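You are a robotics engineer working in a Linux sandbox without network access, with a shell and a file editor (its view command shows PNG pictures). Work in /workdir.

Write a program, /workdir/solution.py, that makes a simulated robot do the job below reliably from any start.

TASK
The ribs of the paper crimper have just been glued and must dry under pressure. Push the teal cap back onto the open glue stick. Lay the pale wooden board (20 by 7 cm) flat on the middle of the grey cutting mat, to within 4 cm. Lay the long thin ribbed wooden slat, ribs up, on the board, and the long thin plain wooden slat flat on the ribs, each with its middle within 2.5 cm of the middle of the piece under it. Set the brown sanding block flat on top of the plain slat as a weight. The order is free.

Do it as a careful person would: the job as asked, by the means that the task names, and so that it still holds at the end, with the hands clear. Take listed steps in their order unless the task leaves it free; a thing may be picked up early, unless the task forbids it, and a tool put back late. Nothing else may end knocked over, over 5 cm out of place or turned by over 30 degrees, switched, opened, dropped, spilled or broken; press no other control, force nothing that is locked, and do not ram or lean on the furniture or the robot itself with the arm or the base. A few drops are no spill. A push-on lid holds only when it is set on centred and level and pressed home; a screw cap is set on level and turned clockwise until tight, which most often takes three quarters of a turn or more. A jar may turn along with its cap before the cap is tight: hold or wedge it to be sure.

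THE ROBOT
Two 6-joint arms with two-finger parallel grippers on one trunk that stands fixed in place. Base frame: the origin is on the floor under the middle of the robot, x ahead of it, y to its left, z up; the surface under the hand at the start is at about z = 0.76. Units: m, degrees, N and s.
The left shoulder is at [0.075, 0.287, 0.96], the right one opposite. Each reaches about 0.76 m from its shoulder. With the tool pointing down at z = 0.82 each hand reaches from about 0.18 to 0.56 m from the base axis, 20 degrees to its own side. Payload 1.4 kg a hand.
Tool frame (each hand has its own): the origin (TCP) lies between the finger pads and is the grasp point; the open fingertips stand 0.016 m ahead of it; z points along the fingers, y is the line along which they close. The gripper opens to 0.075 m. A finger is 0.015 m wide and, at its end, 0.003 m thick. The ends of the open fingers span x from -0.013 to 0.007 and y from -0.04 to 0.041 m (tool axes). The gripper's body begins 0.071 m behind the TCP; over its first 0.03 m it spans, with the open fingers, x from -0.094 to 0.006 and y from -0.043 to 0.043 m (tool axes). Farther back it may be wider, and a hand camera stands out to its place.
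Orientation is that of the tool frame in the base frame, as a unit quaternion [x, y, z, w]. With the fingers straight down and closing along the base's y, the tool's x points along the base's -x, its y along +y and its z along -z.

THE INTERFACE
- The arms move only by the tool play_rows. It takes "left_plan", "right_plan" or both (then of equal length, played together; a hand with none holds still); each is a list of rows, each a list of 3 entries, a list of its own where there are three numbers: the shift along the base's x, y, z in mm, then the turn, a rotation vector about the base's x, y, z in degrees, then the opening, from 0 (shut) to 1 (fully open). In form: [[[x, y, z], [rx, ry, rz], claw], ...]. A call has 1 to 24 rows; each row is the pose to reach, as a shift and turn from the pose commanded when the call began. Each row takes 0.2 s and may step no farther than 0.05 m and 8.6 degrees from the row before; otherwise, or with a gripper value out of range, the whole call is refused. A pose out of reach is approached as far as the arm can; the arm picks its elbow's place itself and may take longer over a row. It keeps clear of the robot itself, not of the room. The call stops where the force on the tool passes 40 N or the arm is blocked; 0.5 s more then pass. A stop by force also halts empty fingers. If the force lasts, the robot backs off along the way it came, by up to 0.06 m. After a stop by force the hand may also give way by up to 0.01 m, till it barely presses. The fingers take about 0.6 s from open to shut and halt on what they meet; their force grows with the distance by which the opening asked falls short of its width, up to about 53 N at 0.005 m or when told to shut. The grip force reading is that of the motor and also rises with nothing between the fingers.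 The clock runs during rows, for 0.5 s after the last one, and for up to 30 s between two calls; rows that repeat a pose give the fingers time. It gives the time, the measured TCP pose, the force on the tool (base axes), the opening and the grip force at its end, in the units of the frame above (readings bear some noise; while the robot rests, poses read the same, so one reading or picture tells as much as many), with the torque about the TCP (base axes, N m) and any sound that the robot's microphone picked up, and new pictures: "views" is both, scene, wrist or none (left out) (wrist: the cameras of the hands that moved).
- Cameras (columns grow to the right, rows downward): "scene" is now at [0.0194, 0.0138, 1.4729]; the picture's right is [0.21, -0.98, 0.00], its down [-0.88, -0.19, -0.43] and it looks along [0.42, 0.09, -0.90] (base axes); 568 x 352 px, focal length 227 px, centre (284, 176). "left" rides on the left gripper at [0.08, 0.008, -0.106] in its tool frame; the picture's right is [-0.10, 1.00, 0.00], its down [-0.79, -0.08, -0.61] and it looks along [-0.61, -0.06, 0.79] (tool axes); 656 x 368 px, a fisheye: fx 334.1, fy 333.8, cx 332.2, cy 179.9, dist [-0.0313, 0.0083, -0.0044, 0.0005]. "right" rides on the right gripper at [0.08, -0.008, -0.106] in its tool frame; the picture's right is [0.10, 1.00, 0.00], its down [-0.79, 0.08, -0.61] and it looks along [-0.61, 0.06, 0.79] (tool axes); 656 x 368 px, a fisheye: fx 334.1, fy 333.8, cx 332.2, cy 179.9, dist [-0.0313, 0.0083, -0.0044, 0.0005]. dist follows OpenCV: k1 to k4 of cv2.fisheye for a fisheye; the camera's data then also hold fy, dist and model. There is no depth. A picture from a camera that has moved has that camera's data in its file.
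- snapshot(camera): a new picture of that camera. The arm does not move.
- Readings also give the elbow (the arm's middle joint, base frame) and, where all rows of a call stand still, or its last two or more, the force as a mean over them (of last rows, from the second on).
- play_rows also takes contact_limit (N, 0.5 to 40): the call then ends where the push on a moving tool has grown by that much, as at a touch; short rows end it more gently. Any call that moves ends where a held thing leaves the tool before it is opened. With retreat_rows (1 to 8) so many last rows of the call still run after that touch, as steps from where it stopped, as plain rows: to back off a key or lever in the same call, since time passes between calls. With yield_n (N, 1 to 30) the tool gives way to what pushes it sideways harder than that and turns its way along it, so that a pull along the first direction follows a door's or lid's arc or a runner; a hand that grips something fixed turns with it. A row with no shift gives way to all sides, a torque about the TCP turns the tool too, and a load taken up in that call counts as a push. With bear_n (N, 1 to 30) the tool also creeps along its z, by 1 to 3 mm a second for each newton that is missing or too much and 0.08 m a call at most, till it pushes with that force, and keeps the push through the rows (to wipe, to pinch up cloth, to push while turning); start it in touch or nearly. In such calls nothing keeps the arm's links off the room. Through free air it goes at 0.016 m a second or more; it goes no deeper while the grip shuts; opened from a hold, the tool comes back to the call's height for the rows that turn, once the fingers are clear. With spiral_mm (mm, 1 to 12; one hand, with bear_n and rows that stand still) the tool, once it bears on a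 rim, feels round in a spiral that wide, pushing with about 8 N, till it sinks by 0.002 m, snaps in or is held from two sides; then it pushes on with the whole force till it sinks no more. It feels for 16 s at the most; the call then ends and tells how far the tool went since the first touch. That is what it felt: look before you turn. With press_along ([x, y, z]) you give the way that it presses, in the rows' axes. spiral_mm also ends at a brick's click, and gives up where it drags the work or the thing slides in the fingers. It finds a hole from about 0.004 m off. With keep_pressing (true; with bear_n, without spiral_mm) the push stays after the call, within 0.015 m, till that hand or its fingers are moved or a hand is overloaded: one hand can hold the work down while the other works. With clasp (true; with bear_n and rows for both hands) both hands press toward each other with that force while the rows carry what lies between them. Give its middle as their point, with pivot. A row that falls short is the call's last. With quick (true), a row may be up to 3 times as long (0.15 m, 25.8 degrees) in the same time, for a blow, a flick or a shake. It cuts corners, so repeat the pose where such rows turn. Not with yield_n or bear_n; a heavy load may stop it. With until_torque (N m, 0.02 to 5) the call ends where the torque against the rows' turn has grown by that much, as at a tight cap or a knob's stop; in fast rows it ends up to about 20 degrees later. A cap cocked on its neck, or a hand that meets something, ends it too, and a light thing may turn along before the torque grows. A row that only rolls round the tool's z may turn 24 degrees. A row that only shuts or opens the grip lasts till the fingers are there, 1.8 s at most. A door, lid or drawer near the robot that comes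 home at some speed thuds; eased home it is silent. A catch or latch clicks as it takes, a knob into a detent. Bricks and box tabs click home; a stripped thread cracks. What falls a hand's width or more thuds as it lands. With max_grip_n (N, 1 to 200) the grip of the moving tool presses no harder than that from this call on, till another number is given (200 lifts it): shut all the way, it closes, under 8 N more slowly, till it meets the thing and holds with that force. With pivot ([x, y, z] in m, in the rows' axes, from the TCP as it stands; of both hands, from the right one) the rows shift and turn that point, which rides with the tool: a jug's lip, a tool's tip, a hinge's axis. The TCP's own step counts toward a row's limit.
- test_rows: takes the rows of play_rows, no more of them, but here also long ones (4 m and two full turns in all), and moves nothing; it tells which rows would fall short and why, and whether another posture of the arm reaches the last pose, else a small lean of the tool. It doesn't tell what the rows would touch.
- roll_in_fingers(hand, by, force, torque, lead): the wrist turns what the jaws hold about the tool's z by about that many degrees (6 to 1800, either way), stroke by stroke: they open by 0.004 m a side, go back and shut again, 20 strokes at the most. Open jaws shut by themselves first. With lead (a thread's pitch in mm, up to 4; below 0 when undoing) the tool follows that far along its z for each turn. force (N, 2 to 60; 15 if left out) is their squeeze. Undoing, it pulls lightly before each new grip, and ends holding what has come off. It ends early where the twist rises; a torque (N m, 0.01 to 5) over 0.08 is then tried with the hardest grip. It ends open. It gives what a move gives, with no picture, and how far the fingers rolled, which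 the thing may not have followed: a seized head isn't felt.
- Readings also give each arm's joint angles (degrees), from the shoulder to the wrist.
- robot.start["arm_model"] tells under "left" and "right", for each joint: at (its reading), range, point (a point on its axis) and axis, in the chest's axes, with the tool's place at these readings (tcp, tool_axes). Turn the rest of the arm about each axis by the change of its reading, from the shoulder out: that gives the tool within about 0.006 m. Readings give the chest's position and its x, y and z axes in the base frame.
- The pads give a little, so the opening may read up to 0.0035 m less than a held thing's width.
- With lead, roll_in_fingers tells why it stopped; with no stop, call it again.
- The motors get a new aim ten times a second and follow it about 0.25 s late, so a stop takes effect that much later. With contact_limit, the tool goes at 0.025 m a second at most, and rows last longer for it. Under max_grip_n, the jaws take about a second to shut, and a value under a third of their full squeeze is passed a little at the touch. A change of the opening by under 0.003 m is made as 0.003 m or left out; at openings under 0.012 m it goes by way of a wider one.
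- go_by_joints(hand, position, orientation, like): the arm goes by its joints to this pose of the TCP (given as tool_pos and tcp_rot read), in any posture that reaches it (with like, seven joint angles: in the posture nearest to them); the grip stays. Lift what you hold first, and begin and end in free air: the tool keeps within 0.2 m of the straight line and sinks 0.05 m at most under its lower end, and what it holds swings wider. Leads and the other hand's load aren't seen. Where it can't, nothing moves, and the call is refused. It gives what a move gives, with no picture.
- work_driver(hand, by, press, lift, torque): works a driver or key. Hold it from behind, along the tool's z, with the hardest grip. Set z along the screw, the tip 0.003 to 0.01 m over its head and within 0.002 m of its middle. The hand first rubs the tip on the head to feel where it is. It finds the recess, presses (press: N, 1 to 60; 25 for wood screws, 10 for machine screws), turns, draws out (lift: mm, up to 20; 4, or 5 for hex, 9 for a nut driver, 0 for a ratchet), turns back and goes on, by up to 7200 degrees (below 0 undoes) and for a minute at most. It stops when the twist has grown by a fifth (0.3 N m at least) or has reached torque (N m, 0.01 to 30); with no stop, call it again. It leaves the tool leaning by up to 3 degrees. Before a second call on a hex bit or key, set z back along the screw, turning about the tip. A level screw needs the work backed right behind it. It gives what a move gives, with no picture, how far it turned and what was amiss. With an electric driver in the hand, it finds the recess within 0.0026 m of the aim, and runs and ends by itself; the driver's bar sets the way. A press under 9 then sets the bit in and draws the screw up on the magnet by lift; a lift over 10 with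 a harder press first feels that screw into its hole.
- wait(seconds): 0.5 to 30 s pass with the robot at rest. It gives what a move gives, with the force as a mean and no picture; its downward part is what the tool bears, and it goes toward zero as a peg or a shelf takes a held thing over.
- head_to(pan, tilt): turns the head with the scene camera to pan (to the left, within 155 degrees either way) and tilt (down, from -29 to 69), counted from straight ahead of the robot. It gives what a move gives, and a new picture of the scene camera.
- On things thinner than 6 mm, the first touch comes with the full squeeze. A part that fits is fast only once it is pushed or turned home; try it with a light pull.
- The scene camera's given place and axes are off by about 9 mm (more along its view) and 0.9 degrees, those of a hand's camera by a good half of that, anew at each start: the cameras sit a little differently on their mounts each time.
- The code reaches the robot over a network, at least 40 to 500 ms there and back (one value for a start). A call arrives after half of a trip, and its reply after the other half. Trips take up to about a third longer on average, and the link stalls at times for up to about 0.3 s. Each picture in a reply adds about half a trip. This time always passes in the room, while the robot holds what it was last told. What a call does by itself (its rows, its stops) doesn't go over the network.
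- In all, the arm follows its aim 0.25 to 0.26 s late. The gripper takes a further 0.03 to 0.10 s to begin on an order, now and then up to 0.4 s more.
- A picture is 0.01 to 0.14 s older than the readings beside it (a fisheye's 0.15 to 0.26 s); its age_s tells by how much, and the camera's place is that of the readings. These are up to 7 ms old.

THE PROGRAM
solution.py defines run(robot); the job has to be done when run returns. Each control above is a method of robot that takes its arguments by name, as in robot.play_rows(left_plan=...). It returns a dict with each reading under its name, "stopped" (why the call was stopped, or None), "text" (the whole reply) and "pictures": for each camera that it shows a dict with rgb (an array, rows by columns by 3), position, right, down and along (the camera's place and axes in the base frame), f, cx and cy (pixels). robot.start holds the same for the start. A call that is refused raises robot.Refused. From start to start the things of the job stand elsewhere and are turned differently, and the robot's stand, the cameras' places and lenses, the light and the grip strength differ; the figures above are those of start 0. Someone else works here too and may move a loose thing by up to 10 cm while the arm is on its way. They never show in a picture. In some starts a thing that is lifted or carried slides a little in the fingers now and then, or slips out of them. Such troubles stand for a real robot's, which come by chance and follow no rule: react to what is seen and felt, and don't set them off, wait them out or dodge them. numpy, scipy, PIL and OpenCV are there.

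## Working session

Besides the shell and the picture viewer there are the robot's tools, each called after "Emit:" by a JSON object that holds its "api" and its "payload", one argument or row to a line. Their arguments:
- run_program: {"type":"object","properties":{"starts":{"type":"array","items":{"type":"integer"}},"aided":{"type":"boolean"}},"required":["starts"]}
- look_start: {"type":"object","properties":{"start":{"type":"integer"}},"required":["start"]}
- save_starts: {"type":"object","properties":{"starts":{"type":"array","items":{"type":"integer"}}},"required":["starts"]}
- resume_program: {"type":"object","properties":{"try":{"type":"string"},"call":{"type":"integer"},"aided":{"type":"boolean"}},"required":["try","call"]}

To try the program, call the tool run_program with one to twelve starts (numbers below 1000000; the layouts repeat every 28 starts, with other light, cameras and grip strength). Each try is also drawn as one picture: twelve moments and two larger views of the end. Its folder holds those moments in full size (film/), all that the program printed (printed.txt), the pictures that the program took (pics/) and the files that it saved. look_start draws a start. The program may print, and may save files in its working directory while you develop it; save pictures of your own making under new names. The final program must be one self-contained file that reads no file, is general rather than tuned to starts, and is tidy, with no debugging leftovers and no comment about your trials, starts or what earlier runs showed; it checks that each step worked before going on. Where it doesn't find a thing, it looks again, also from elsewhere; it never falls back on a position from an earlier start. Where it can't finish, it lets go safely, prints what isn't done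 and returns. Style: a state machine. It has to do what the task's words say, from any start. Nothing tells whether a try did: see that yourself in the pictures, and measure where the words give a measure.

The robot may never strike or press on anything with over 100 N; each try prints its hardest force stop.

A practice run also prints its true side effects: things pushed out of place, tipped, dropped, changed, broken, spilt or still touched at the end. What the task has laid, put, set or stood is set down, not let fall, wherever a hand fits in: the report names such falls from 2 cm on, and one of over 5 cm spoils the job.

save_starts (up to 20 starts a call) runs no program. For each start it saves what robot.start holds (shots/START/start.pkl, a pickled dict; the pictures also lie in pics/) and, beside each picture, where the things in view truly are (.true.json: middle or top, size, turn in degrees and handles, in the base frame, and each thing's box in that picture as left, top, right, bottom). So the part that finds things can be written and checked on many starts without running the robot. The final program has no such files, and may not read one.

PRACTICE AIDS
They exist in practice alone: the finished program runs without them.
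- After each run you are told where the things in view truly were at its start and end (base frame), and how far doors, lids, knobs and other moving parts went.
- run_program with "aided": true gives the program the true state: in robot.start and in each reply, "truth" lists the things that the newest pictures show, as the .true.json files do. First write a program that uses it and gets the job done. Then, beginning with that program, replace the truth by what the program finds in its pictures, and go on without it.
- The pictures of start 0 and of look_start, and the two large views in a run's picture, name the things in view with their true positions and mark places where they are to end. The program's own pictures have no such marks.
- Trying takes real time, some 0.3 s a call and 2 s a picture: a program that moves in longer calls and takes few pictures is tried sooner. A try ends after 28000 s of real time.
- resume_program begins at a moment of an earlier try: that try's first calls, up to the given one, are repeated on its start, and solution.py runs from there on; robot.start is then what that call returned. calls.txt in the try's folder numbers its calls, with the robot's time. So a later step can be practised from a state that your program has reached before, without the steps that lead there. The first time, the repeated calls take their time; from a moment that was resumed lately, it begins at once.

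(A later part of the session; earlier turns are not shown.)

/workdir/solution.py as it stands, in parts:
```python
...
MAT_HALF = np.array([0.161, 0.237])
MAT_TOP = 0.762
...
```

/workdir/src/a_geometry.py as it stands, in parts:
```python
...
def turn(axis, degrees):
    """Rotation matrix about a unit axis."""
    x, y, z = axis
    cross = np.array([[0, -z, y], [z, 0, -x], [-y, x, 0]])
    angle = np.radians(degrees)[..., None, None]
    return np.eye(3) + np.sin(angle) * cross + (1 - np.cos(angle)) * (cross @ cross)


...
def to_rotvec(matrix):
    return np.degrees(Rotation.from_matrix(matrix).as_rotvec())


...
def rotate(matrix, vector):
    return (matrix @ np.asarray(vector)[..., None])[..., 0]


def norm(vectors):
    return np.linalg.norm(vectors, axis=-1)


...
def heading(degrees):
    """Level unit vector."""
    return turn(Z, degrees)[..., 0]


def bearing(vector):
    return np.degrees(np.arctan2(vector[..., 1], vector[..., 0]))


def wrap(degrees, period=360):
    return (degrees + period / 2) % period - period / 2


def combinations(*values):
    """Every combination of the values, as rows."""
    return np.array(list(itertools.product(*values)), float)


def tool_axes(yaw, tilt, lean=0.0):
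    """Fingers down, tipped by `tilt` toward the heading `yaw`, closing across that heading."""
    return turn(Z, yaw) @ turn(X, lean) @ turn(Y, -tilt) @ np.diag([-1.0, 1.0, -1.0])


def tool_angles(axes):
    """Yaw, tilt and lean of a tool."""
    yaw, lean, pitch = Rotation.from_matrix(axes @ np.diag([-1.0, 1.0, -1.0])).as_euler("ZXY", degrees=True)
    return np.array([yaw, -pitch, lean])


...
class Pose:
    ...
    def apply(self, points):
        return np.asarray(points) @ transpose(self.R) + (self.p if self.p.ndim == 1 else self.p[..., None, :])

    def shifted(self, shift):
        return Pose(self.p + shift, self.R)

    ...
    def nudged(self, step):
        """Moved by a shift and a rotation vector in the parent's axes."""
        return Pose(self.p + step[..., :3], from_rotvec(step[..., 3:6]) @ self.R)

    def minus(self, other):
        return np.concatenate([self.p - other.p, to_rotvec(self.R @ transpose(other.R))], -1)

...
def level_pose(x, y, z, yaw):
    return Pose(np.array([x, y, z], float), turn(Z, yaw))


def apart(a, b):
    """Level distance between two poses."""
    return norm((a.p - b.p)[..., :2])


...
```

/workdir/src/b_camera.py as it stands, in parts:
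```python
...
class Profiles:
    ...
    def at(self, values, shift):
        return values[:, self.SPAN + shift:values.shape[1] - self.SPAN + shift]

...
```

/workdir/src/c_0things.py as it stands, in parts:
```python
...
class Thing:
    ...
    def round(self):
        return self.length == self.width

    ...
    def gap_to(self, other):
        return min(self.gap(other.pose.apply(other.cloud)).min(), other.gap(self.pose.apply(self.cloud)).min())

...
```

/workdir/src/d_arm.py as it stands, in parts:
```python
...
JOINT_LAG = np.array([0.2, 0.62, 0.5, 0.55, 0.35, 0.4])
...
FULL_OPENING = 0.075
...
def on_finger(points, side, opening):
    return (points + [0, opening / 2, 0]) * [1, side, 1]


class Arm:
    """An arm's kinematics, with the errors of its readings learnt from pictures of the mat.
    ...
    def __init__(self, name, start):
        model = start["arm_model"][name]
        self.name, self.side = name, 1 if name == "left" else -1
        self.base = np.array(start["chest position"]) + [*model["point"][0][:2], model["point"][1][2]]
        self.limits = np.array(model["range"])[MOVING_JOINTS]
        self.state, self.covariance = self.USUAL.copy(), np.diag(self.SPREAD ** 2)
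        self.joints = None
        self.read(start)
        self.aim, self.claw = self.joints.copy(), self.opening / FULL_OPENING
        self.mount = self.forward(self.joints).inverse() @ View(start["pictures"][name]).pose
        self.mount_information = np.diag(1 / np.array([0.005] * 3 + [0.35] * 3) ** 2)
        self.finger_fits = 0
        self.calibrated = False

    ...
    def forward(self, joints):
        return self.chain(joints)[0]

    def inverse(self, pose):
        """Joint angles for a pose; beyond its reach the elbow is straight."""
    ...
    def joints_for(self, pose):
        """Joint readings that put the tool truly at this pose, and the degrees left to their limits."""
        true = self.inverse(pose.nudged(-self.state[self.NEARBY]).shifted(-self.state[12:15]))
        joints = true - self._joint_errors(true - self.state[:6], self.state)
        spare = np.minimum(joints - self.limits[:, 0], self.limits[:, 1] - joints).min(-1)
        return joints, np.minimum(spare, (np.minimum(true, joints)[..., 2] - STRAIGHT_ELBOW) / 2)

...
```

```bash
cd /workdir; cat > src/e_planning.py <<'EOF'
# ---------------------------------------------------------------- planning

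HOVER = 0.04
SAFE_HEIGHT = 0.875
CARRY_GAP = 0.022
CAP_TILT = 15
TILTS = (0, 8, 14, 20, 25, 30, 35, 40)
PAD_MIDDLE = np.array([-0.001, 0, 0.01])
TIP_CORNERS = np.array([[7.1, 1.7, 12.9], [5.0, 0, 15.7], [-6.4, 0, 16.1]]) / 1000
TIP_SKIN = 0.0014
BOARD_TOLERANCE = 0.036
STICK_LEEWAY = 0.037
DETOUR_COST = 6.0


class Trouble(Exception):
    """A step did not work."""


@dataclass
class Body:
    """Points in the tool's frame, each with the room that it needs."""

    points: np.ndarray
    margins: np.ndarray

    @staticmethod
    def of_hand(opening):
        z = np.array([16, 8, 0, -10, -20, -32, -45, -58, -70])
        back, thick = np.interp(-z, (-16, 23, 70), (-7, -36, -72)), np.interp(-z, (-16, 14, 58), (3, 7, 24))
        finger = np.concatenate([np.stack([7 + k * (back - 7), thick, z], 1) for k in (0, 0.5, 1)]) / 1000
        fingers = np.r_[on_finger(finger, 1, opening), on_finger(finger, -1, opening)]
        housing = combinations(np.linspace(-0.094, 0.01, 5), np.linspace(-0.046, 0.046, 5), (-0.071, -0.105))
        camera = np.array([[0.05, 0, -0.125], [0.086, 0, -0.113]])
        return Body(np.r_[fingers, housing, camera],
                    np.r_[0.0055 - 0.08 * fingers[:, 2], np.full(len(housing), 0.014), 0.035, 0.038])

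    def carrying(self, thing, held):
        return Body(np.r_[self.points, held.apply(thing.cloud)], np.r_[self.margins, np.full(len(thing.cloud), 0.01)])


def tips_below(axes, opening):
    """How far the fingertips reach under the TCP."""
    tips = np.r_[on_finger(TIP_CORNERS, 1, opening), on_finger(TIP_CORNERS, -1, opening)]
    return TIP_SKIN - (axes[..., 2, :] @ tips.T).min(-1)


def ways_to_hold(thing, leaning):
    """Tool poses in the thing's frame, and how awkward each is."""
    reach = max(thing.length / 2 - (0.013 if thing.width < 0.03 else 0.035), 0)
    offsets = np.linspace(-reach, reach, 1 + 2 * round(reach / 0.015))
    yaws = np.arange(-180, 180, 15) if thing.round else (0, 180)
    steepest = np.degrees(np.arcsin(min((thing.height - 0.003) / thing.width, 0.33))) if leaning else 0
    yaw, tilt, lean, offset = combinations(yaws, TILTS, np.unique(steepest * np.linspace(-1, 1, 7)), offsets).T
    axes = tool_axes(yaw, tilt, lean)
    places = offset[:, None] * X - axes @ PAD_MIDDLE
    places[:, 2] = np.where(lean == 0, thing.tips_at, 0.001) + tips_below(axes, thing.opening)
    droop = offset / (0.08 if thing.width < 0.03 else 0.2 * thing.length)
    return Pose(places, axes), droop ** 2 + ((tilt - 14) / 20) ** 2 + (lean / 8) ** 2


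def rate(arm, tools, body, obstacles):
    """Cost of coming down to each tool pose; infinite where the arm or the hand doesn't get there."""
    spare = np.minimum(arm.joints_for(tools)[1], arm.joints_for(tools.shifted(HOVER * Z))[1])
    cost = np.full(spare.shape, np.inf)
    within = spare > 2
    points = tools[within].apply(body.points)
    room = np.full(points.shape[:-1], 1.0)
    for obstacle in obstacles:
        room = np.minimum(room, np.maximum(obstacle.gap(points), points[..., 2] - obstacle.top))
    room = (room - body.margins).min(-1)
    cost[within] = np.where(room > 0, (4 / spare[within]) ** 2 + 2 * np.maximum(1 - room / 0.012, 0), np.inf)
    return cost


def in_the_way(thing, others):
    return [other for other in others if other.name != thing.name and other.top > thing.bottom + 0.0025]


@dataclass
class Transfer:
    """Which arm takes which thing how, and where it puts it."""

    arm: Arm
    thing: Thing
    grasp: Pose
    target: Pose
    cost: float


class Picks:
    """The ways in which the arms can take a thing where it lies; with no pose, anywhere."""

    def __init__(self, arms, thing, others, leaning=False):
        self.thing, self.hand = thing, Body.of_hand(thing.opening)
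        grasps, awkward = ways_to_hold(thing, leaning)
        self.options = []
        for arm in arms:
            cost = awkward
            if thing.pose is not None:
                cost = cost + rate(arm, thing.pose @ grasps, self.hand, in_the_way(thing, others))
            if np.isfinite(cost).any():
                self.options.append((arm, grasps[np.isfinite(cost)], cost[np.isfinite(cost)]))

    def to(self, target, others):
        """The transfers to the target, cheapest first."""
        placed = self.thing.at(target)
        obstacles = in_the_way(placed, others)
        if any(placed.gap_to(obstacle) < 0.01 for obstacle in obstacles):
            return []
        transfers = []
        for (arm, grasps, cost), flip in itertools.product(self.options, (0,) if placed.round else (0, 180)):
            pose = target.turned(Z, flip)
            cost = cost + rate(arm, pose @ grasps, self.hand, obstacles)
            transfers += [Transfer(arm, self.thing, grasps[k], pose, cost[k]) for k in np.argsort(cost)[:3] if cost[k] < np.inf]
        return sorted(transfers, key=lambda transfer: transfer.cost)

    def cost_to(self, target, others):
        return min((transfer.cost for transfer in self.to(target, others)), default=np.inf)


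def capping_transfers(arms, cap, stick, others):
    """Transfers of the cap to its seat; the cap's own turn is free."""
    picks, transfers = Picks(arms, cap, others), []
    seats = Pose(stick.pose.p + SEAT * Z, turn(Z, np.arange(-180, 180, 15)))
    for arm, grasps, costs in picks.options:
        for k in np.argsort(costs)[:60]:
            tools = seats @ grasps[k]
            tipped = seats @ tipped_cap(grasps[k], CAP_TILT) @ grasps[k]
            cost = costs[k] + sum(rate(arm, poses, picks.hand, []) for poses in (tools, tools.shifted(-0.05 * Z), tipped))
            cost += (wrap(tool_angles(grasps[k].R)[0] + seats.yaw - bearing(stick.pose.p - arm.base)) / 25) ** 2
            if cost.min() < np.inf:
                transfers.append(Transfer(arm, cap, grasps[k], seats[cost.argmin()], cost.min()))
    return sorted(transfers, key=lambda transfer: transfer.cost)


def tipped_cap(grasp, degrees):
    """The cap's own turn about the middle of its rim when the hand is tilted farther."""
    return Pose(np.zeros(3), turn(grasp.R[:, 1], -degrees))


def stack_on(board_pose):
    """The four pieces as they are to lie."""
    bottoms = np.cumsum([0] + [thing.height for thing in STACK])
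    return [thing.at(board_pose.shifted(bottom * Z)) for thing, bottom in zip(STACK, bottoms)]


def lane(board_pose):
    """The room that the stack needs."""
    return replace(BOARD, length=RIBBED.length + 0.01, width=BOARD.width + 0.03, pose=board_pose)


def plan_layout(arms, mat, scene, level, stick_home):
    """Where the board is to lie and where the glue stick may stand, so that all that is left can be stacked."""
    stick = scene[STICK.name]
    boards = [(0.0, scene[BOARD.name].pose, level)] if level else []
    if level < 2:
        shifts = [np.zeros(3), *(radius * heading(angle) for radius in (0.014, 0.026) for angle in range(0, 360, 45))]
        boards += [(DETOUR_COST * level + (norm(shift) / 0.022) ** 2 + (yaw / 60) ** 2, Pose(mat.p + shift, turn(Z, yaw)), 0)
                   for shift in shifts for yaw in range(-90, 90, 10)]
    layouts = [(cost, board, done, stick) for cost, board, done in boards]
    layouts += [(cost + DETOUR_COST, board, done, stick.at(Pose(stick_home + side * STICK_LEEWAY * board.R[:, 1], stick.pose.R)))
                for cost, board, done in boards for side in (1, -1) if side * (stick_home - board.p) @ board.R[:, 1] > -0.01]
    direct = [Picks(arms, scene[thing.name], [stick]) for thing in STACK]
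    regrasped = [Picks(arms, thing, []) for thing in STACK]
    least = [min([DETOUR_COST] + [cost.min() for _, _, cost in picks.options]) for picks in direct]
    best, best_cost = None, np.inf
    for cost, board, done, standing in sorted(layouts, key=lambda layout: layout[0]):
        loose = [scene[thing.name] for thing in STACK[max(done, 1):]]
        cost += sum(least[done:]) + DETOUR_COST / 2 * sum(lane(board).gap_to(thing) < 0 for thing in loose)
        if standing is not stick and any(standing.gap_to(thing) < 0.008 for thing in loose + [scene[BOARD.name]]):
            continue
        for k, placed in list(enumerate(stack_on(board)))[done:]:
            if cost < best_cost:
                step = direct[k].cost_to(placed.pose, [standing])
                if step > DETOUR_COST + least[k]:
                    step = min(step, DETOUR_COST + least[k] + regrasped[k].cost_to(placed.pose, [standing]))
                cost += step - least[k]
        if cost < best_cost:
            best, best_cost = (board, standing), cost
    if best is None:
        raise Trouble("there is no way to build the stack")
    return best


def parking_transfers(arms, mat, thing, others, board):
    """Transfers to free spots on the mat from which the thing can go onto the stack later."""
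    final = next(placed for placed in stack_on(board) if placed.name == thing.name)
    stick = [other for other in others if other.name == STICK.name]
    picks = Picks(arms, thing, others, leaning=True)
    spots = []
    for x, y, yaw in combinations(*(np.arange(0.04 - half, half - 0.03, 0.03) for half in MAT_HALF), range(0, 180, 15)):
        spot = mat @ level_pose(x, y, 0, yaw)
        spots.append((apart(spot, thing.pose) / 0.15 + abs(wrap(spot.yaw - thing.pose.yaw, 180)) / 90, thing.at(spot)))
    neighbours = [other for other in others if other.name != thing.name] + ([] if thing.name == BOARD.name else [lane(board)])
    transfers, tried = [], 0
    for effort, parked in sorted(spots, key=lambda spot: spot[0]):
        overhang = (abs(mat.inverse().apply(parked.pose.apply(parked.corners))[:, :2]) - MAT_HALF).max()
        if overhang > thing.length / 8 or any(parked.gap_to(other) < 0.02 for other in neighbours):
            continue
        there = picks.to(parked.pose, others)
        onward = Picks(arms, parked, others).cost_to(final.pose, stick) if there else np.inf
        transfers += [replace(transfer, cost=transfer.cost + effort + min(onward, 50)) for transfer in there[:1]]
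        tried += 1 if onward == np.inf else 8
        if tried > 400:
            break
    return sorted(transfers, key=lambda transfer: transfer.cost)


def route(arm, start, goal, body, obstacles, floor, mat):
    """The level part of the lowest free way between two tool poses, as stacked poses; None if there is none."""
    ends = []
    for pose in (start, goal):
        out = pose.p - arm.base
        yaw, tilt, lean = tool_angles(pose.R)
        ends.append(np.array([bearing(out), norm(out[:2]), pose.p[2], wrap(yaw - bearing(out)), tilt, lean]))
    u = np.linspace(0, 1, 25)
    size = apart(start, goal)
    best, best_cost = None, np.inf
    for bulge, timing in combinations((0, -0.1, -0.25, -0.5, 0.25, 0.5), (0, -0.3, 0.3)):
        swing, radius, z, yaw, tilt, lean = (ends[0] + u[:, None] * (ends[1] - ends[0])).T
        arch = np.sin(np.pi * u)
        places = arm.base * [1, 1, 0] + (radius + bulge * size * arch)[:, None] * heading(swing) + z[:, None] * Z
        poses = Pose(places, tool_axes(swing + yaw + timing * arch * (ends[1] - ends[0])[[0, 3]].sum(), tilt, lean))
        points = poses.apply(body.points)
        needed = np.full(points.shape[:-1], floor)
        for obstacle in obstacles:
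            over = obstacle.top + np.maximum(CARRY_GAP, body.margins)
            needed = np.where(obstacle.gap(points) < body.margins, np.maximum(needed, over), needed)
        lowest = z + (needed - points[..., 2]).max(1)
        cruise = np.where(lowest > z, lowest, 0).max()
        poses = poses.shifted(np.maximum(cruise - z, 0)[:, None] * Z)
        off_mat = np.maximum(abs(mat.inverse().apply(points)[..., :2]) - MAT_HALF, 0).max((1, 2)).mean()
        cost = max(cruise, z.min()) + 0.2 * off_mat + 0.1 * abs(bulge) * size + 0.01 * abs(timing)
        if cost < best_cost and arm.joints_for(poses)[1].min() > -0.5:
            best, best_cost = poses, cost
    return best


def viewpoint(arm, point, yaw):
    """A pose high over all things from which the hand's camera sees the point well."""
    swing = wrap(bearing(point - arm.base) - yaw)
    turned, tilt, distance = combinations((0, 0.5, 1), range(0, 41, 5), np.arange(0.24, 0.5, 0.02)).T
    axes = tool_axes(yaw + turned * swing, tilt)
    sight = arm.mount.R @ turn(X, 13) @ Z
    poses = Pose(point - rotate(axes, arm.mount.p + distance[:, None] * sight), axes)
    fits = (arm.joints_for(poses)[1] > 4) & (poses.p[:, 2] > SAFE_HEIGHT + 0.02)
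    if not fits.any():
        raise Trouble(f"the {arm.name} hand can't look there")
    return poses[np.where(fits, distance / 0.04 + tilt / 20 + turned * abs(swing) / 30, np.inf).argmin()]


EOF
cat > src/f_motion.py <<'EOF'
# ---------------------------------------------------------------- moving

FAST, CAREFUL, SLOW = 0.022, 0.012, 0.003
PARKED = {"left": Pose(np.array([0.22, 0.44, 1.0]), tool_axes(30, 10)),
          "right": Pose(np.array([0.25, -0.34, 1.02]), tool_axes(-5, 10))}


class Driver:
    """Moves the arms, keeping track of what each was last told."""

    def __init__(self, robot, arms):
        self.robot, self.arms = robot, arms
        self.heard = ""

    def read(self, reply):
        for arm in self.arms:
            arm.read(reply)
        self.heard += str(reply.get("heard") or "")

    def play(self, arm, aims, **options):
        steps = arm.forward(np.array(aims)).minus(arm.forward(arm.aim))
        rows = [[(1000 * step[:3]).tolist(), step[3:].tolist(), float(arm.claw)] for step in steps]
        reply = self.robot.play_rows(**{f"{arm.name}_plan": rows}, views="none", **options)
        self.read(reply)
        arm.aim = aims[-1]
        if reply["stopped"] or "out of reach" in reply["text"]:
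            arm.aim, arm.aim_known = arm.joints, False
            raise Trouble(f"the {arm.name} arm was stopped: {reply['stopped'] or 'out of reach'}")

    def follow(self, arm, poses, pace):
        """Goes through stacked tool poses at `pace` m a row, easing in and out and leading the joints' friction."""
        path = np.vstack([arm.joints, arm.joints_for(poses)[0]])
        tools = arm.forward(path)
        steps = tools[1:].minus(tools[:-1])
        marks = np.r_[0, np.cumsum(np.maximum(norm(steps[:, :3]) / pace, norm(steps[:, 3:]) / min(3.8, 800 * pace)))]
        calls = int(marks[-1] // 22) + 1
        u = np.linspace(0, 1, max(3, int(marks[-1] / calls) + 2))[1:]
        for call in range(calls):
            times = marks[-1] * (call + u - 0.6 * np.sin(2 * np.pi * u) / (2 * np.pi)) / calls
            aims, lead, before = [], arm.aim - arm.joints, arm.joints
            for joints in np.stack([np.interp(times, marks, column) for column in path.T], 1):
                lead, before = np.clip(lead + 5 * (joints - before), -JOINT_LAG, JOINT_LAG), joints
                aims.append(joints + lead)
            self.play(arm, aims + aims[-1:])

    def line(self, arm, goal, pace):
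        start = arm.pose
        self.follow(arm, start.nudged(np.linspace(0, 1, 13)[1:, None] * goal.minus(start)), pace)

    def push(self, arm, shift):
        """Shifts the aim, wherever the tool gets to."""
        aim = arm.inverse(arm.forward(arm.aim).shifted(shift))
        self.play(arm, [(arm.aim + aim) / 2, aim, aim])

    def relax(self, arm):
        """Takes back a push."""
        aim = arm.joints + np.clip(arm.aim - arm.joints, -JOINT_LAG, JOINT_LAG)
        self.play(arm, [arm.aim + (aim - arm.aim) * u for u in (0.3, 0.6, 1, 1)])

    def touch_down(self, arm, goal, deepest):
        """Lowers the hand to the goal and on, till it is held up; gives how far over the goal that is."""
        depth = 0.003
        self.line(arm, goal.shifted(-depth * Z), SLOW)
        while arm.pose.p[2] - goal.p[2] + depth < 0.002:
            if depth > deepest:
                raise Trouble("the hand finds nothing to rest on")
            self.push(arm, -0.002 * Z)
            depth += 0.002
        return arm.pose.p[2] - goal.p[2]

    def grip(self, arm, opening, squeeze=None):
        arm.claw = min(opening / FULL_OPENING, 1.0)
        self.play(arm, [arm.aim] * 3, **({"max_grip_n": squeeze} if squeeze else {}))

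    def regain_aim(self, arm):
        """After a stop, names the present pose as the aim. The hand has to be in free air."""
        if not arm.aim_known:
            tool = arm.forward(arm.joints)
            arm.aim, arm.aim_known = arm.joints, True
            self.read(self.robot.go_by_joints(hand=arm.name, position=tool.p.tolist(), like=np.insert(arm.joints, 2, 0).tolist(),
                                              orientation=Rotation.from_matrix(tool.R).as_quat().tolist()))


EOF
sed -i 's/        self.aim, self.claw = self.joints.copy(), self.opening \/ FULL_OPENING/        self.aim, self.aim_known, self.claw = self.joints, True, self.opening \/ FULL_OPENING/' src/d_arm.py
cat > dev/t_plan.py <<'EOF'
import sys,json,pickle,time,glob
exec(''.join(open(f).read() for f in sorted(glob.glob('/workdir/src/[a-f]_*.py'))))
np.set_printoptions(precision=3,suppress=True,linewidth=200)
NAMES={'scrap board':BOARD,'three-rib crimper slat':RIBBED,'spare slat':PLAIN,'sanding block':BLOCK,'glue stick':STICK,'glue stick cap':CAP}
def load(s):
    st=pickle.load(open(f'/workdir/shots/{s}/start.pkl','rb')); T={}
    for c in ['scene','left','right']:
        for t in json.load(open(f'/workdir/shots/{s}/pics/000_{c}.true.json'))['things']:
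            if 'centre' in t and 'size' in t: T[t['name']]=t
    mat=level_pose(*T['cutting mat']['centre'][:2],MAT_TOP,T['cutting mat']['yaw'])
    scene={th.name:th.at(level_pose(*T[n]['centre'][:2],T[n]['foot_top_z'][0],T[n]['yaw'])) for n,th in NAMES.items()}
    return st,mat,scene
def desc(t):
    a=tool_angles(t.grasp.R); off=t.grasp.p[0]*np.cos(np.radians(a[0]))
    return f'{t.thing.name[:7]}:{t.arm.name[0]} t{a[1]:.0f} l{a[2]:.0f} o{off*1e3:.0f} c{t.cost:.1f}'
def carry(t,scene,mat):
    h=t.grasp.inverse(); r=route(t.arm,t.thing.pose@t.grasp,t.target@t.grasp,Body.of_hand(t.thing.width).carrying(t.thing,h),[o for o in scene.values() if o.name!=t.thing.name],MAT_TOP+CARRY_GAP,mat)
    return ' NOROUTE' if r is None else ' h%.0f'%(((r@h).p[:,2].max()-MAT_TOP)*1e3)
if __name__=='__main__':
  for s in map(int,sys.argv[1:] or range(28)):
    st,mat,scene=load(s); arms=[Arm(n,st) for n in('left','right')]; t0=time.time(); out=[]
    ts=capping_transfers(arms,scene['cap'],scene['glue stick'],list(scene.values())); out.append(desc(ts[0])+carry(ts[0],scene,mat)); scene.pop('cap')
    home=scene['glue stick'].pose.p
    board,stick=plan_layout(arms,mat,scene,0,home); out.append(f'[yaw {board.yaw:.0f} off {apart(board,mat)*1e3:.0f} {time.time()-t0:.0f}s]')
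    def do(ts,tag=''):
        if not ts: out.append('FAIL'+tag); return
        t=ts[0]; out.append(tag+desc(t)+carry(t,scene,mat)); scene[t.thing.name]=t.thing.at(t.target)
    if stick is not scene['glue stick']: do(Picks(arms,scene['glue stick'],scene.values()).to(stick.pose,scene.values()),'*')
    for th in STACK[:0:-1]:
        if lane(board).gap_to(scene[th.name])<0: do(parking_transfers(arms,mat,scene[th.name],list(scene.values()),board),'*park ')
    for placed in stack_on(board):
        ts=Picks(arms,scene[placed.name],scene.values()).to(placed.pose,scene.values())
        if not ts:
            do(parking_transfers(arms,mat,scene[placed.name],list(scene.values()),board),'*stage ')
            ts=Picks(arms,scene[placed.name],scene.values()).to(placed.pose,scene.values())
        do(ts)
    print(s,' | '.join(out),f'{time.time()-t0:.0f}s',flush=True)
EOF
time python3 dev/t_plan.py
```

```text
0 cap:l t14 l0 o-3 c0.1 h116 | [yaw -10 off 14 1s] | board:r t14 l0 o-3 c0.2 h25 | ribbed :r t30 l0 o-6 c2.3 h34 | plain s:l t14 l0 o-3 c0.0 h52 | sanding:l t14 l0 o-3 c0.0 h42 2s
1 cap:l t14 l0 o-3 c0.1 h116 | [yaw -80 off 14 2s] | board:r t20 l0 o-37 c1.0 h22 | ribbed :r t40 l0 o-81 c2.9 h52 | plain s:l t25 l0 o39 c1.9 h52 | sanding:l t30 l0 o-6 c0.8 h42 3s
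2 cap:l t30 l0 o-3 c0.7 h116 | [yaw 0 off 0 1s] | board:r t20 l0 o-4 c0.1 h22 | ribbed :r t20 l0 o-4 c0.2 h34 | plain s:r t14 l0 o-3 c0.1 h52 | sanding:l t20 l0 o-4 c0.2 h42 1s
3 cap:l t14 l0 o-3 c0.2 h116 | [yaw -10 off 14 7s] | board:r t20 l0 o-4 c0.3 h22 | ribbed :r t20 l0 o-34 c0.4 h34 | plain s:l t14 l0 o-18 c0.1 h116 | *stage sanding:l t14 l6 o-3 c1.8 h22 | sanding:l t20 l0 o-4 c0.3 NOROUTE 9s
4 cap:l t20 l0 o-4 c0.3 h116 | [yaw 20 off 0 2s] | board:r t25 l0 o-21 c0.6 h22 | ribbed :r t20 l0 o-34 c0.3 h34 | plain s:l t14 l0 o-33 c0.3 NOROUTE | sanding:l t25 l0 o-25 c1.3 h116 2s
5 cap:r t30 l0 o-0 c0.7 h116 | [yaw -30 off 0 1s] | board:r t14 l0 o-3 c0.1 h23 | ribbed :r t25 l0 o-35 c0.7 h34 | plain s:r t14 l0 o-3 c0.1 h39 | sanding:l t25 l0 o-5 c0.4 h42 1s
6 cap:r t30 l0 o-3 c0.7 h116 | [yaw -50 off 14 1s] | board:r t20 l0 o-53 c1.6 h35 | ribbed :r t14 l0 o-3 c0.1 h34 | plain s:r t14 l0 o-3 c0.0 h52 | sanding:r t25 l0 o-5 c0.4 h42 1s
7 cap:l t30 l0 o-0 c0.9 NOROUTE | [yaw 0 off 0 2s] | board:r t25 l0 o-5 c0.5 h22 | ribbed :r t35 l0 o-51 c1.6 h34 | plain s:r t25 l0 o-20 c0.4 h39 | sanding:l t30 l0 o-6 c0.9 h42 3s
8 cap:r t20 l0 o-0 c0.3 h116 | [yaw -10 off 26 5s] | *glue st:r t20 l0 o-0 c0.2 h22 | *park sanding:l t25 l0 o-5 c2.0 h22 | board:l t40 l0 o-56 c3.2 h116 | ribbed :r t30 l0 o-65 c1.4 NOROUTE | plain s:l t14 l0 o-18 c0.1 h52 | sanding:l t14 l0 o-3 c1.1 h42 6s
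9 cap:l t30 l0 o-4 c0.7 h116 | [yaw -10 off 0 1s] | board:r t25 l0 o-5 c0.4 h22 | ribbed :r t40 l0 o-140 c4.7 h34 | plain s:l t20 l0 o-4 c0.2 h52 | sanding:l t25 l0 o-5 c0.6 h42 1s
10 cap:r t14 l0 o-2 c0.1 h116 | [yaw -10 off 14 2s] | board:r t25 l0 o-5 c2.0 NOROUTE | ribbed :r t30 l0 o-139 c3.5 h85 | plain s:l t14 l0 o-3 c0.0 h52 | sanding:l t20 l0 o-4 c1.6 h42 2s
11 cap:r t25 l0 o-5 c0.4 h116 | [yaw -10 off 26 1s] | board:r t8 l0 o-2 c1.9 h22 | ribbed :r t30 l0 o-124 c2.9 h60 | plain s:l t14 l0 o-18 c0.1 h52 | sanding:l t20 l0 o-4 c0.2 h42 1s
12 cap:l t14 l0 o-3 c0.1 h116 | [yaw 0 off 0 1s] | *park sanding:l t-0 l6 o-21 c5.0 h22 | board:r t14 l0 o-3 c0.1 h22 | ribbed :r t30 l0 o-65 c1.4 h34 | plain s:l t14 l0 o-18 c0.1 h116 | sanding:l t20 l0 o-4 c0.2 h42 3s
13 cap:l t14 l0 o-3 c0.1 h116 | [yaw 20 off 0 1s] | *park sanding:l t14 l0 o-3 c0.7 h22 | board:r t14 l0 o-3 c0.0 h22 | ribbed :r t30 l0 o-95 c2.1 h34 | plain s:l t14 l0 o-3 c0.0 h116 | sanding:l t14 l0 o-3 c0.0 h42 3s
14 cap:r t14 l0 o-3 c0.1 h116 | [yaw 20 off 14 7s] | board:r t20 l0 o-4 c0.5 h22 | ribbed :r t40 l0 o-140 c4.9 h34 | plain s:l t25 l0 o-5 c0.4 h116 | *stage sanding:l t14 l13 o-3 c3.6 h22 | sanding:l t25 l0 o-5 c0.5 h43 9s
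15 cap:l t14 l0 o-3 c0.1 h116 | [yaw 0 off 0 1s] | board:r t20 l0 o-21 c0.4 h22 | ribbed :r t40 l0 o-111 c3.6 h34 | plain s:l t25 l0 o-49 c0.8 h116 | sanding:l t20 l0 o-4 c0.3 h42 2s
16 cap:r t14 l0 o-0 c0.1 h116 | [yaw 10 off 26 7s] | *glue st:r t20 l0 o-4 c0.2 h22 | board:r t14 l0 o-3 c0.1 h22 | ribbed :r t35 l0 o-80 c2.1 h34 | plain s:r t14 l0 o-18 c0.1 h116 | sanding:l t40 l0 o-27 c3.0 h79 7s
17 cap:r t14 l0 o-3 c0.1 h116 | [yaw 0 off 0 2s] | board:r t14 l0 o-3 c0.0 h22 | ribbed :r t35 l0 o-51 c1.6 h34 | plain s:r t14 l0 o-3 c0.0 h116 | sanding:l t30 l0 o-6 c0.8 h55 2s
18 cap:r t14 l0 o-0 c0.0 h116 | [yaw 0 off 0 1s] | *park sanding:l t14 l0 o-3 c1.1 h22 | board:r t14 l0 o-3 c0.1 h22 | ribbed :r t20 l0 o-19 c0.2 h37 | plain s:r t14 l0 o-18 c0.1 h52 | sanding:l t20 l0 o-4 c0.2 h42 3s
19 cap:l t14 l0 o-3 c0.1 h116 | [yaw 0 off 14 4s] | board:r t20 l0 o28 c1.0 h22 | ribbed :r t30 l0 o-109 c2.4 h34 | plain s:l t25 l0 o24 c0.6 NOROUTE | sanding:l t20 l0 o16 c3.6 NOROUTE 4s
20 cap:l t20 l0 o-3 c0.1 h116 | [yaw -50 off 0 1s] | board:l t20 l0 o-4 c0.2 h35 | ribbed :r t14 l0 o-3 c0.3 h34 | plain s:l t14 l0 o-3 c0.1 h52 | sanding:l t25 l0 o-5 c0.5 h42 2s
21 cap:l t14 l0 o-3 c0.1 h116 | [yaw 60 off 14 9s] | *park sanding:l t14 l-13 o-3 c6.9 NOROUTE | board:r t30 l0 o-22 c0.9 h22 | ribbed :r t40 l0 o-96 c3.3 h34 | plain s:r t30 l0 o-50 c1.2 NOROUTE | sanding:r t25 l0 o-25 c1.2 h116 11s
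22 cap:r t14 l0 o-3 c0.1 h116 | [yaw 20 off 0 2s] | board:r t14 l0 o-3 c0.1 h22 | ribbed :r t40 l0 o-81 c2.9 h34 | plain s:l t20 l0 o-4 c0.2 h116 | sanding:l t20 l0 o-4 c0.2 h42 2s
23 cap:r t25 l0 o-5 c1.2 h116 | [yaw 0 off 0 1s] | board:r t20 l0 o-4 c0.2 h22 | ribbed :r t30 l0 o-50 c1.1 h34 | plain s:r t14 l0 o-3 c0.1 h39 | sanding:l t20 l0 o-4 c0.2 h42 1s
24 cap:l t14 l0 o-3 c0.0 h116 | [yaw 20 off 14 1s] | board:r t14 l0 o29 c1.7 h22 | ribbed :r t14 l0 o-18 c0.1 h34 | plain s:l t14 l0 o-3 c0.0 h52 | sanding:l t-0 l0 o-1 c0.7 h42 2s
25 cap:r t14 l0 o-3 c0.1 h116 | [yaw -40 off 26 4s] | *glue st:r t14 l0 o-0 c0.0 h22 | board:r t8 l0 o30 c0.9 h116 | ribbed :r t25 l0 o-64 c1.0 NOROUTE | plain s:r t14 l0 o-48 c0.4 h52 | sanding:l t30 l0 o-26 c2.7 h42 5s
26 cap:l t20 l0 o-4 c0.2 h116 | [yaw -20 off 14 7s] | board:r t14 l0 o-3 c0.1 h116 | ribbed :r t35 l0 o-51 c1.6 h34 | plain s:l t14 l0 o-18 c0.2 NOROUTE | *stage sanding:l t30 l6 o-6 c2.8 h22 | sanding:l t20 l0 o-4 c0.6 NOROUTE 9s
27 cap:r t20 l0 o-1 c0.1 h116 | [yaw 20 off 14 1s] | board:r t14 l0 o-52 c1.8 h22 | ribbed :r t35 l0 o-125 c3.7 h34 | plain s:r t20 l0 o-4 c0.2 h116 | sanding:l t25 l0 o-5 c0.4 h43 2s
real	1m38.815s
user	1m37.636s
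sys	0m1.228s
```

```bash
cd /workdir; python3 - <<'EOF'
s=open('/workdir/src/e_planning.py').read()
a=s.index("def route("); b=s.index("def viewpoint(")
s=s[:a]+'''def route(arm, start, goal, body, obstacles, floor, mat):
    """A low, short and free way between two tool poses, by one point between; with its cost.

    The poses begin and end straight over `start` and `goal`, as high as is needed there.
    """
    first, last = (np.r_[pose.p, tool_angles(pose.R)] for pose in (start, goal))
    for end in (first, last):
        swing = bearing(end[:3] - arm.base)
        end[3] = swing + wrap(end[3] - swing)
    asides = [np.zeros(3), *(radius * heading(angle) for radius in (0.06, 0.12, 0.19) for angle in range(0, 360, 45))]
    vias = (first + last) / 2 + np.array([[*aside, yaw, tilt, 0] for aside in asides
                                          for yaw, tilt in ((0, 0), (25, 0), (-25, 0), (50, 0), (-50, 0), (0, 12))])[:, None]
    u = np.linspace(0, 1, 16)[:, None]
    ways = np.concatenate([first + u * (vias - first), vias + u[1:] * (last - vias)], 1)
    poses = Pose(ways[..., :3], tool_axes(*np.moveaxis(ways[..., 3:], -1, 0)))
    points = poses.apply(body.points)
    travel = np.cumsum(norm(np.diff(points, axis=1, prepend=points[:, :1])).max(-1), 1)
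    margins = body.margins + np.minimum(0.3 * np.minimum(travel, travel[:, -1:] - travel), 0.012)[..., None]
    needed = np.full(margins.shape, floor)
    for obstacle in obstacles:
        over = obstacle.top + np.maximum(CARRY_GAP, body.margins)
        needed = np.where(obstacle.gap(points) < margins, np.maximum(needed, over), needed)
    heights = poses.p[..., 2] + np.maximum(needed - points[..., 2], 0).max(-1)
    ramps = 1.5 * np.maximum(abs(travel[:, :, None] - travel[:, None]) - 0.015, 0)
    heights = (heights[:, None] - ramps).max(-1)
    heights = np.minimum(np.maximum.accumulate(heights, 1), np.maximum.accumulate(heights[:, ::-1], 1)[:, ::-1])
    poses = Pose(np.dstack([poses.p[..., :2], heights]), poses.R)
    off_mat = np.maximum(abs(mat.inverse().apply(points)[..., :2]) - MAT_HALF, 0).max((2, 3)).mean(1)
    costs = 30 * (heights - ways[..., 2]).max(1) + 3 * travel[:, -1] + 10 * off_mat
    spare = arm.joints_for(poses)[1]
    costs[spare.min(1) < min(0.5, arm.joints_for(start)[1] - 0.5)] = np.inf
    return poses[costs.argmin()], costs.min()


def carrying_route(transfer, start, goal, others, mat):
    body = Body.of_hand(transfer.thing.width).carrying(transfer.thing, transfer.grasp.inverse())
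    obstacles = [other for other in others if other.name != transfer.thing.name]
    return route(transfer.arm, start, goal, body, obstacles, MAT_TOP + CARRY_GAP, mat)


def easiest(transfers, others, mat):
    """The transfer that is best with its way counted in; None if none has a way."""
    best, best_cost = None, np.inf
    for k, transfer in enumerate(transfers[:16]):
        if best is None or (k < 6 and transfer.cost < best_cost - 2):
            start, goal = transfer.thing.pose @ transfer.grasp, transfer.target @ transfer.grasp
            cost = transfer.cost + carrying_route(transfer, start, goal, others, mat)[1]
            if cost < best_cost:
                best, best_cost = transfer, cost
    return best


'''+s[b:]
open('/workdir/src/e_planning.py','w').write(s)
s=open('/workdir/src/a_geometry.py').read()
s=s.replace("""    return np.degrees(Rotation.from_matrix(matrix).as_rotvec())
""","""    return np.degrees(Rotation.from_matrix(matrix).as_rotvec())
""")
open('/workdir/src/a_geometry.py','w').write(s)
s=open('/workdir/dev/t_plan.py').read()
a=s.index("def carry("); b=s.index("if __name__")
s=s[:a]+'''def carry(t,scene,mat):
    r,c=carrying_route(t,t.thing.pose@t.grasp,t.target@t.grasp,scene.values(),mat)
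    return ' h%.0f'%(((r@t.grasp.inverse()).p[:,2].max()-MAT_TOP)*1e3)
'''+s[b:]
s=s.replace("out.append(desc(ts[0])+carry(ts[0],scene,mat));","t=easiest(ts,scene.values(),mat); out.append(desc(t) if t else 'CAPFAIL');")
s=s.replace("""        if not ts: out.append('FAIL'+tag); return
        t=ts[0]; out""","""        t=easiest(ts,scene.values(),mat)
        if not t: out.append('FAIL'+tag+str(len(ts))); return
        out""")
open('/workdir/dev/t_plan.py','w').write(s)
EOF
(python3 dev/t_plan.py $(seq 0 13) > /tmp/p1.txt 2>&1 & python3 dev/t_plan.py $(seq 14 27) > /tmp/p2.txt 2>&1; wait); cat /tmp/p1.txt /tmp/p2.txt | sed 's/ l0//g; s/ l-0//g'
```

```text
0 cap:l t14 o-2 c0.1 | [yaw -10 off 14 5s] | board:r t14 o-3 c0.2 h116 | ribbed :r t40 o37 c2.3 h52 | plain s:l t14 o-3 c0.0 h52 | sanding:l t14 o-3 c0.0 h42 13s
1 cap:l t14 o-3 c0.1 | [yaw -80 off 14 5s] | board:r t20 o-37 c1.0 h22 | ribbed :r t40 o-81 c2.9 h52 | plain s:l t20 o25 c2.0 h52 | sanding:l t30 o-6 c0.8 h42 13s
2 cap:l t30 o-1 c0.7 | [yaw 0 off 0 3s] | board:r t20 o-4 c0.1 h22 | ribbed :r t20 o-4 c0.2 h34 | plain s:r t14 o-18 c0.1 h60 | sanding:l t20 o-4 c0.2 h42 9s
3 cap:l t14 o-3 c0.2 | [yaw -10 off 14 10s] | board:r t20 o-4 c0.3 h22 | ribbed :r t20 o-34 c0.4 h34 | plain s:l t14 o-18 c0.1 h39 | *stage sanding:l t14 l6 o-3 c1.8 h22 | sanding:l t25 o-5 c0.4 h72 21s
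4 cap:l t20 o-3 c0.3 | [yaw 20 off 0 5s] | board:r t25 o-21 c0.6 h22 | ribbed :r t20 o-34 c0.3 h34 | plain s:r t20 o-49 c0.5 h52 | sanding:l t25 o-25 c1.3 h118 14s
5 cap:r t25 o-1 c0.7 | [yaw -30 off 0 4s] | board:r t14 o-3 c0.1 h23 | ribbed :r t25 o-35 c0.7 h48 | plain s:r t14 o-18 c0.1 h44 | sanding:l t25 o-5 c0.4 h42 11s
6 cap:r t25 o-3 c0.7 | [yaw -50 off 14 3s] | board:r t8 o46 c1.6 h22 | ribbed :r t14 o-18 c0.1 h34 | plain s:r t14 o-3 c0.1 h39 | sanding:r t25 o-5 c0.4 h42 13s
7 cap:l t30 o-0 c0.9 | [yaw 0 off 0 5s] | board:r t25 o-5 c0.5 h22 | ribbed :r t35 o-51 c1.6 h34 | plain s:r t25 o-20 c0.4 h39 | sanding:l t30 o-6 c0.9 h42 12s
8 cap:r t20 o-1 c0.3 | [yaw -10 off 26 8s] | *glue st:r t20 o-0 c0.2 h22 | *park sanding:l t25 o-5 c2.0 h22 | board:l t40 o-56 c3.2 h125 | ribbed :r t30 o-65 c1.4 h116 | plain s:l t14 o-18 c0.1 h52 | sanding:l t14 o-3 c1.1 h42 21s
9 cap:l t30 o-4 c0.7 | [yaw -10 off 0 3s] | board:r t25 o-5 c0.4 h22 | ribbed :r t40 o-140 c4.7 h76 | plain s:l t14 o-18 c0.2 h52 | sanding:l t25 o-5 c0.6 h47 10s
10 cap:r t14 o-1 c0.1 | [yaw -10 off 14 4s] | board:r t25 o-5 c2.0 h116 | ribbed :r t25 o-138 c3.5 h52 | plain s:l t14 o-3 c0.0 h52 | sanding:l t20 o-4 c1.6 h42 11s
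11 cap:r t25 o-5 c0.4 | [yaw -10 off 26 4s] | board:r t8 o-2 c1.9 h25 | ribbed :r t35 o-80 c3.1 h34 | plain s:l t14 o-18 c0.1 h52 | sanding:l t20 o-4 c0.2 h42 11s
12 cap:l t14 o-3 c0.1 | [yaw 0 off 0 4s] | *park sanding:l t-0 l6 o-21 c5.0 h22 | board:r t14 o-3 c0.1 h22 | ribbed :r t30 o-65 c1.4 h34 | plain s:l t14 o-18 c0.1 h39 | sanding:l t20 o-4 c0.2 h42 15s
13 cap:l t14 o-3 c0.1 | [yaw 20 off 0 4s] | *park sanding:l t14 o-3 c0.7 h22 | board:r t14 o-3 c0.0 h22 | ribbed :r t30 o-95 c2.1 h34 | plain s:l t14 o11 c0.1 h39 | sanding:l t14 o-3 c0.0 h42 15s
14 cap:r t14 o-3 c0.1 | [yaw 20 off 14 10s] | board:r t20 o-4 c0.5 h22 | ribbed :r t40 o-140 c4.9 h54 | plain s:l t25 o-5 c0.4 h116 | *stage sanding:l t14 l13 o-3 c3.6 h22 | sanding:l t25 o-5 c0.5 h43 17s
15 cap:l t14 o-3 c0.1 | [yaw 0 off 0 4s] | board:r t20 o-21 c0.4 h22 | ribbed :r t40 o-111 c3.6 h34 | plain s:l t25 o-49 c0.8 h116 | sanding:l t20 o-4 c0.3 h42 11s
16 cap:r t14 o-0 c0.1 | [yaw 10 off 26 9s] | *glue st:r t20 o-4 c0.2 h22 | board:r t14 o-3 c0.1 h22 | ribbed :r t35 o-80 c2.1 h34 | plain s:r t14 o-18 c0.1 h103 | sanding:l t40 o-27 c3.0 h79 17s
17 cap:r t14 o-1 c0.1 | [yaw 0 off 0 5s] | board:r t14 o-3 c0.0 h22 | ribbed :r t35 o-51 c1.6 h34 | plain s:l t25 o-35 c0.6 h49 | sanding:l t30 o-6 c0.8 h55 13s
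18 cap:r t14 o-1 c0.0 | [yaw 0 off 0 4s] | *park sanding:l t14 o-3 c1.1 h22 | board:r t14 o-3 c0.1 h23 | ribbed :r t20 o-4 c0.2 h34 | plain s:r t14 o-18 c0.1 h53 | sanding:l t20 o-4 c0.2 h42 15s
19 cap:l t14 o-3 c0.1 | [yaw 0 off 14 7s] | board:r t20 o28 c1.0 h22 | ribbed :r t25 o-109 c2.4 h52 | plain s:l t25 o24 c0.6 h116 | sanding:l t20 o16 c3.6 h116 14s
20 cap:l t20 o-2 c0.1 | [yaw -50 off 0 4s] | board:l t20 o-4 c0.2 h35 | ribbed :r t14 o-3 c0.3 h34 | plain s:l t14 o-18 c0.1 h57 | sanding:l t25 o-5 c0.5 h42 11s
21 cap:l t14 o-3 c0.1 | [yaw 60 off 14 12s] | *park sanding:l t14 l-13 o-3 c6.9 h71 | board:r t30 o-22 c0.9 h22 | ribbed :r t40 o-96 c3.3 h34 | plain s:r t30 o-50 c1.2 h116 | sanding:r t25 o-25 c1.2 h42 23s
22 cap:r t14 o-3 c0.1 | [yaw 20 off 0 4s] | board:r t14 o-3 c0.1 h22 | ribbed :r t40 o-81 c2.9 h34 | plain s:l t20 o-4 c0.2 h52 | sanding:l t20 o-4 c0.2 h42 12s
23 cap:r t30 o-6 c1.2 | [yaw 0 off 0 3s] | board:r t20 o-4 c0.2 h22 | ribbed :r t30 o-50 c1.1 h34 | plain s:r t14 o-3 c0.1 h39 | sanding:l t20 o-4 c0.2 h42 11s
24 cap:l t14 o-3 c0.0 | [yaw 20 off 14 4s] | board:r t14 o29 c1.7 h22 | ribbed :r t14 o-18 c0.1 h34 | plain s:l t14 o-3 c0.0 h52 | sanding:l t-0 o-1 c0.7 h42 10s
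25 cap:r t14 o-2 c0.1 | [yaw -40 off 26 7s] | *glue st:r t14 o-0 c0.0 h22 | board:r t30 o-38 c1.5 h22 | ribbed :r t25 o-64 c1.0 h48 | plain s:r t14 o-48 c0.4 h52 | sanding:l t30 o-26 c2.7 h42 18s
26 cap:l t20 o-3 c0.2 | [yaw -20 off 14 11s] | board:r t14 o-3 c0.1 h22 | ribbed :r t35 o-51 c1.6 h34 | plain s:l t14 o-18 c0.2 h39 | *stage sanding:l t30 l6 o-6 c2.8 h22 | sanding:l t20 o-4 c0.6 h116 22s
27 cap:r t20 o-1 c0.1 | [yaw 20 off 14 4s] | board:r t14 o-52 c1.8 h22 | ribbed :r t35 o-125 c3.7 h34 | plain s:l t20 o-19 c0.3 h52 | sanding:l t20 o-4 c0.5 h42 12s
```

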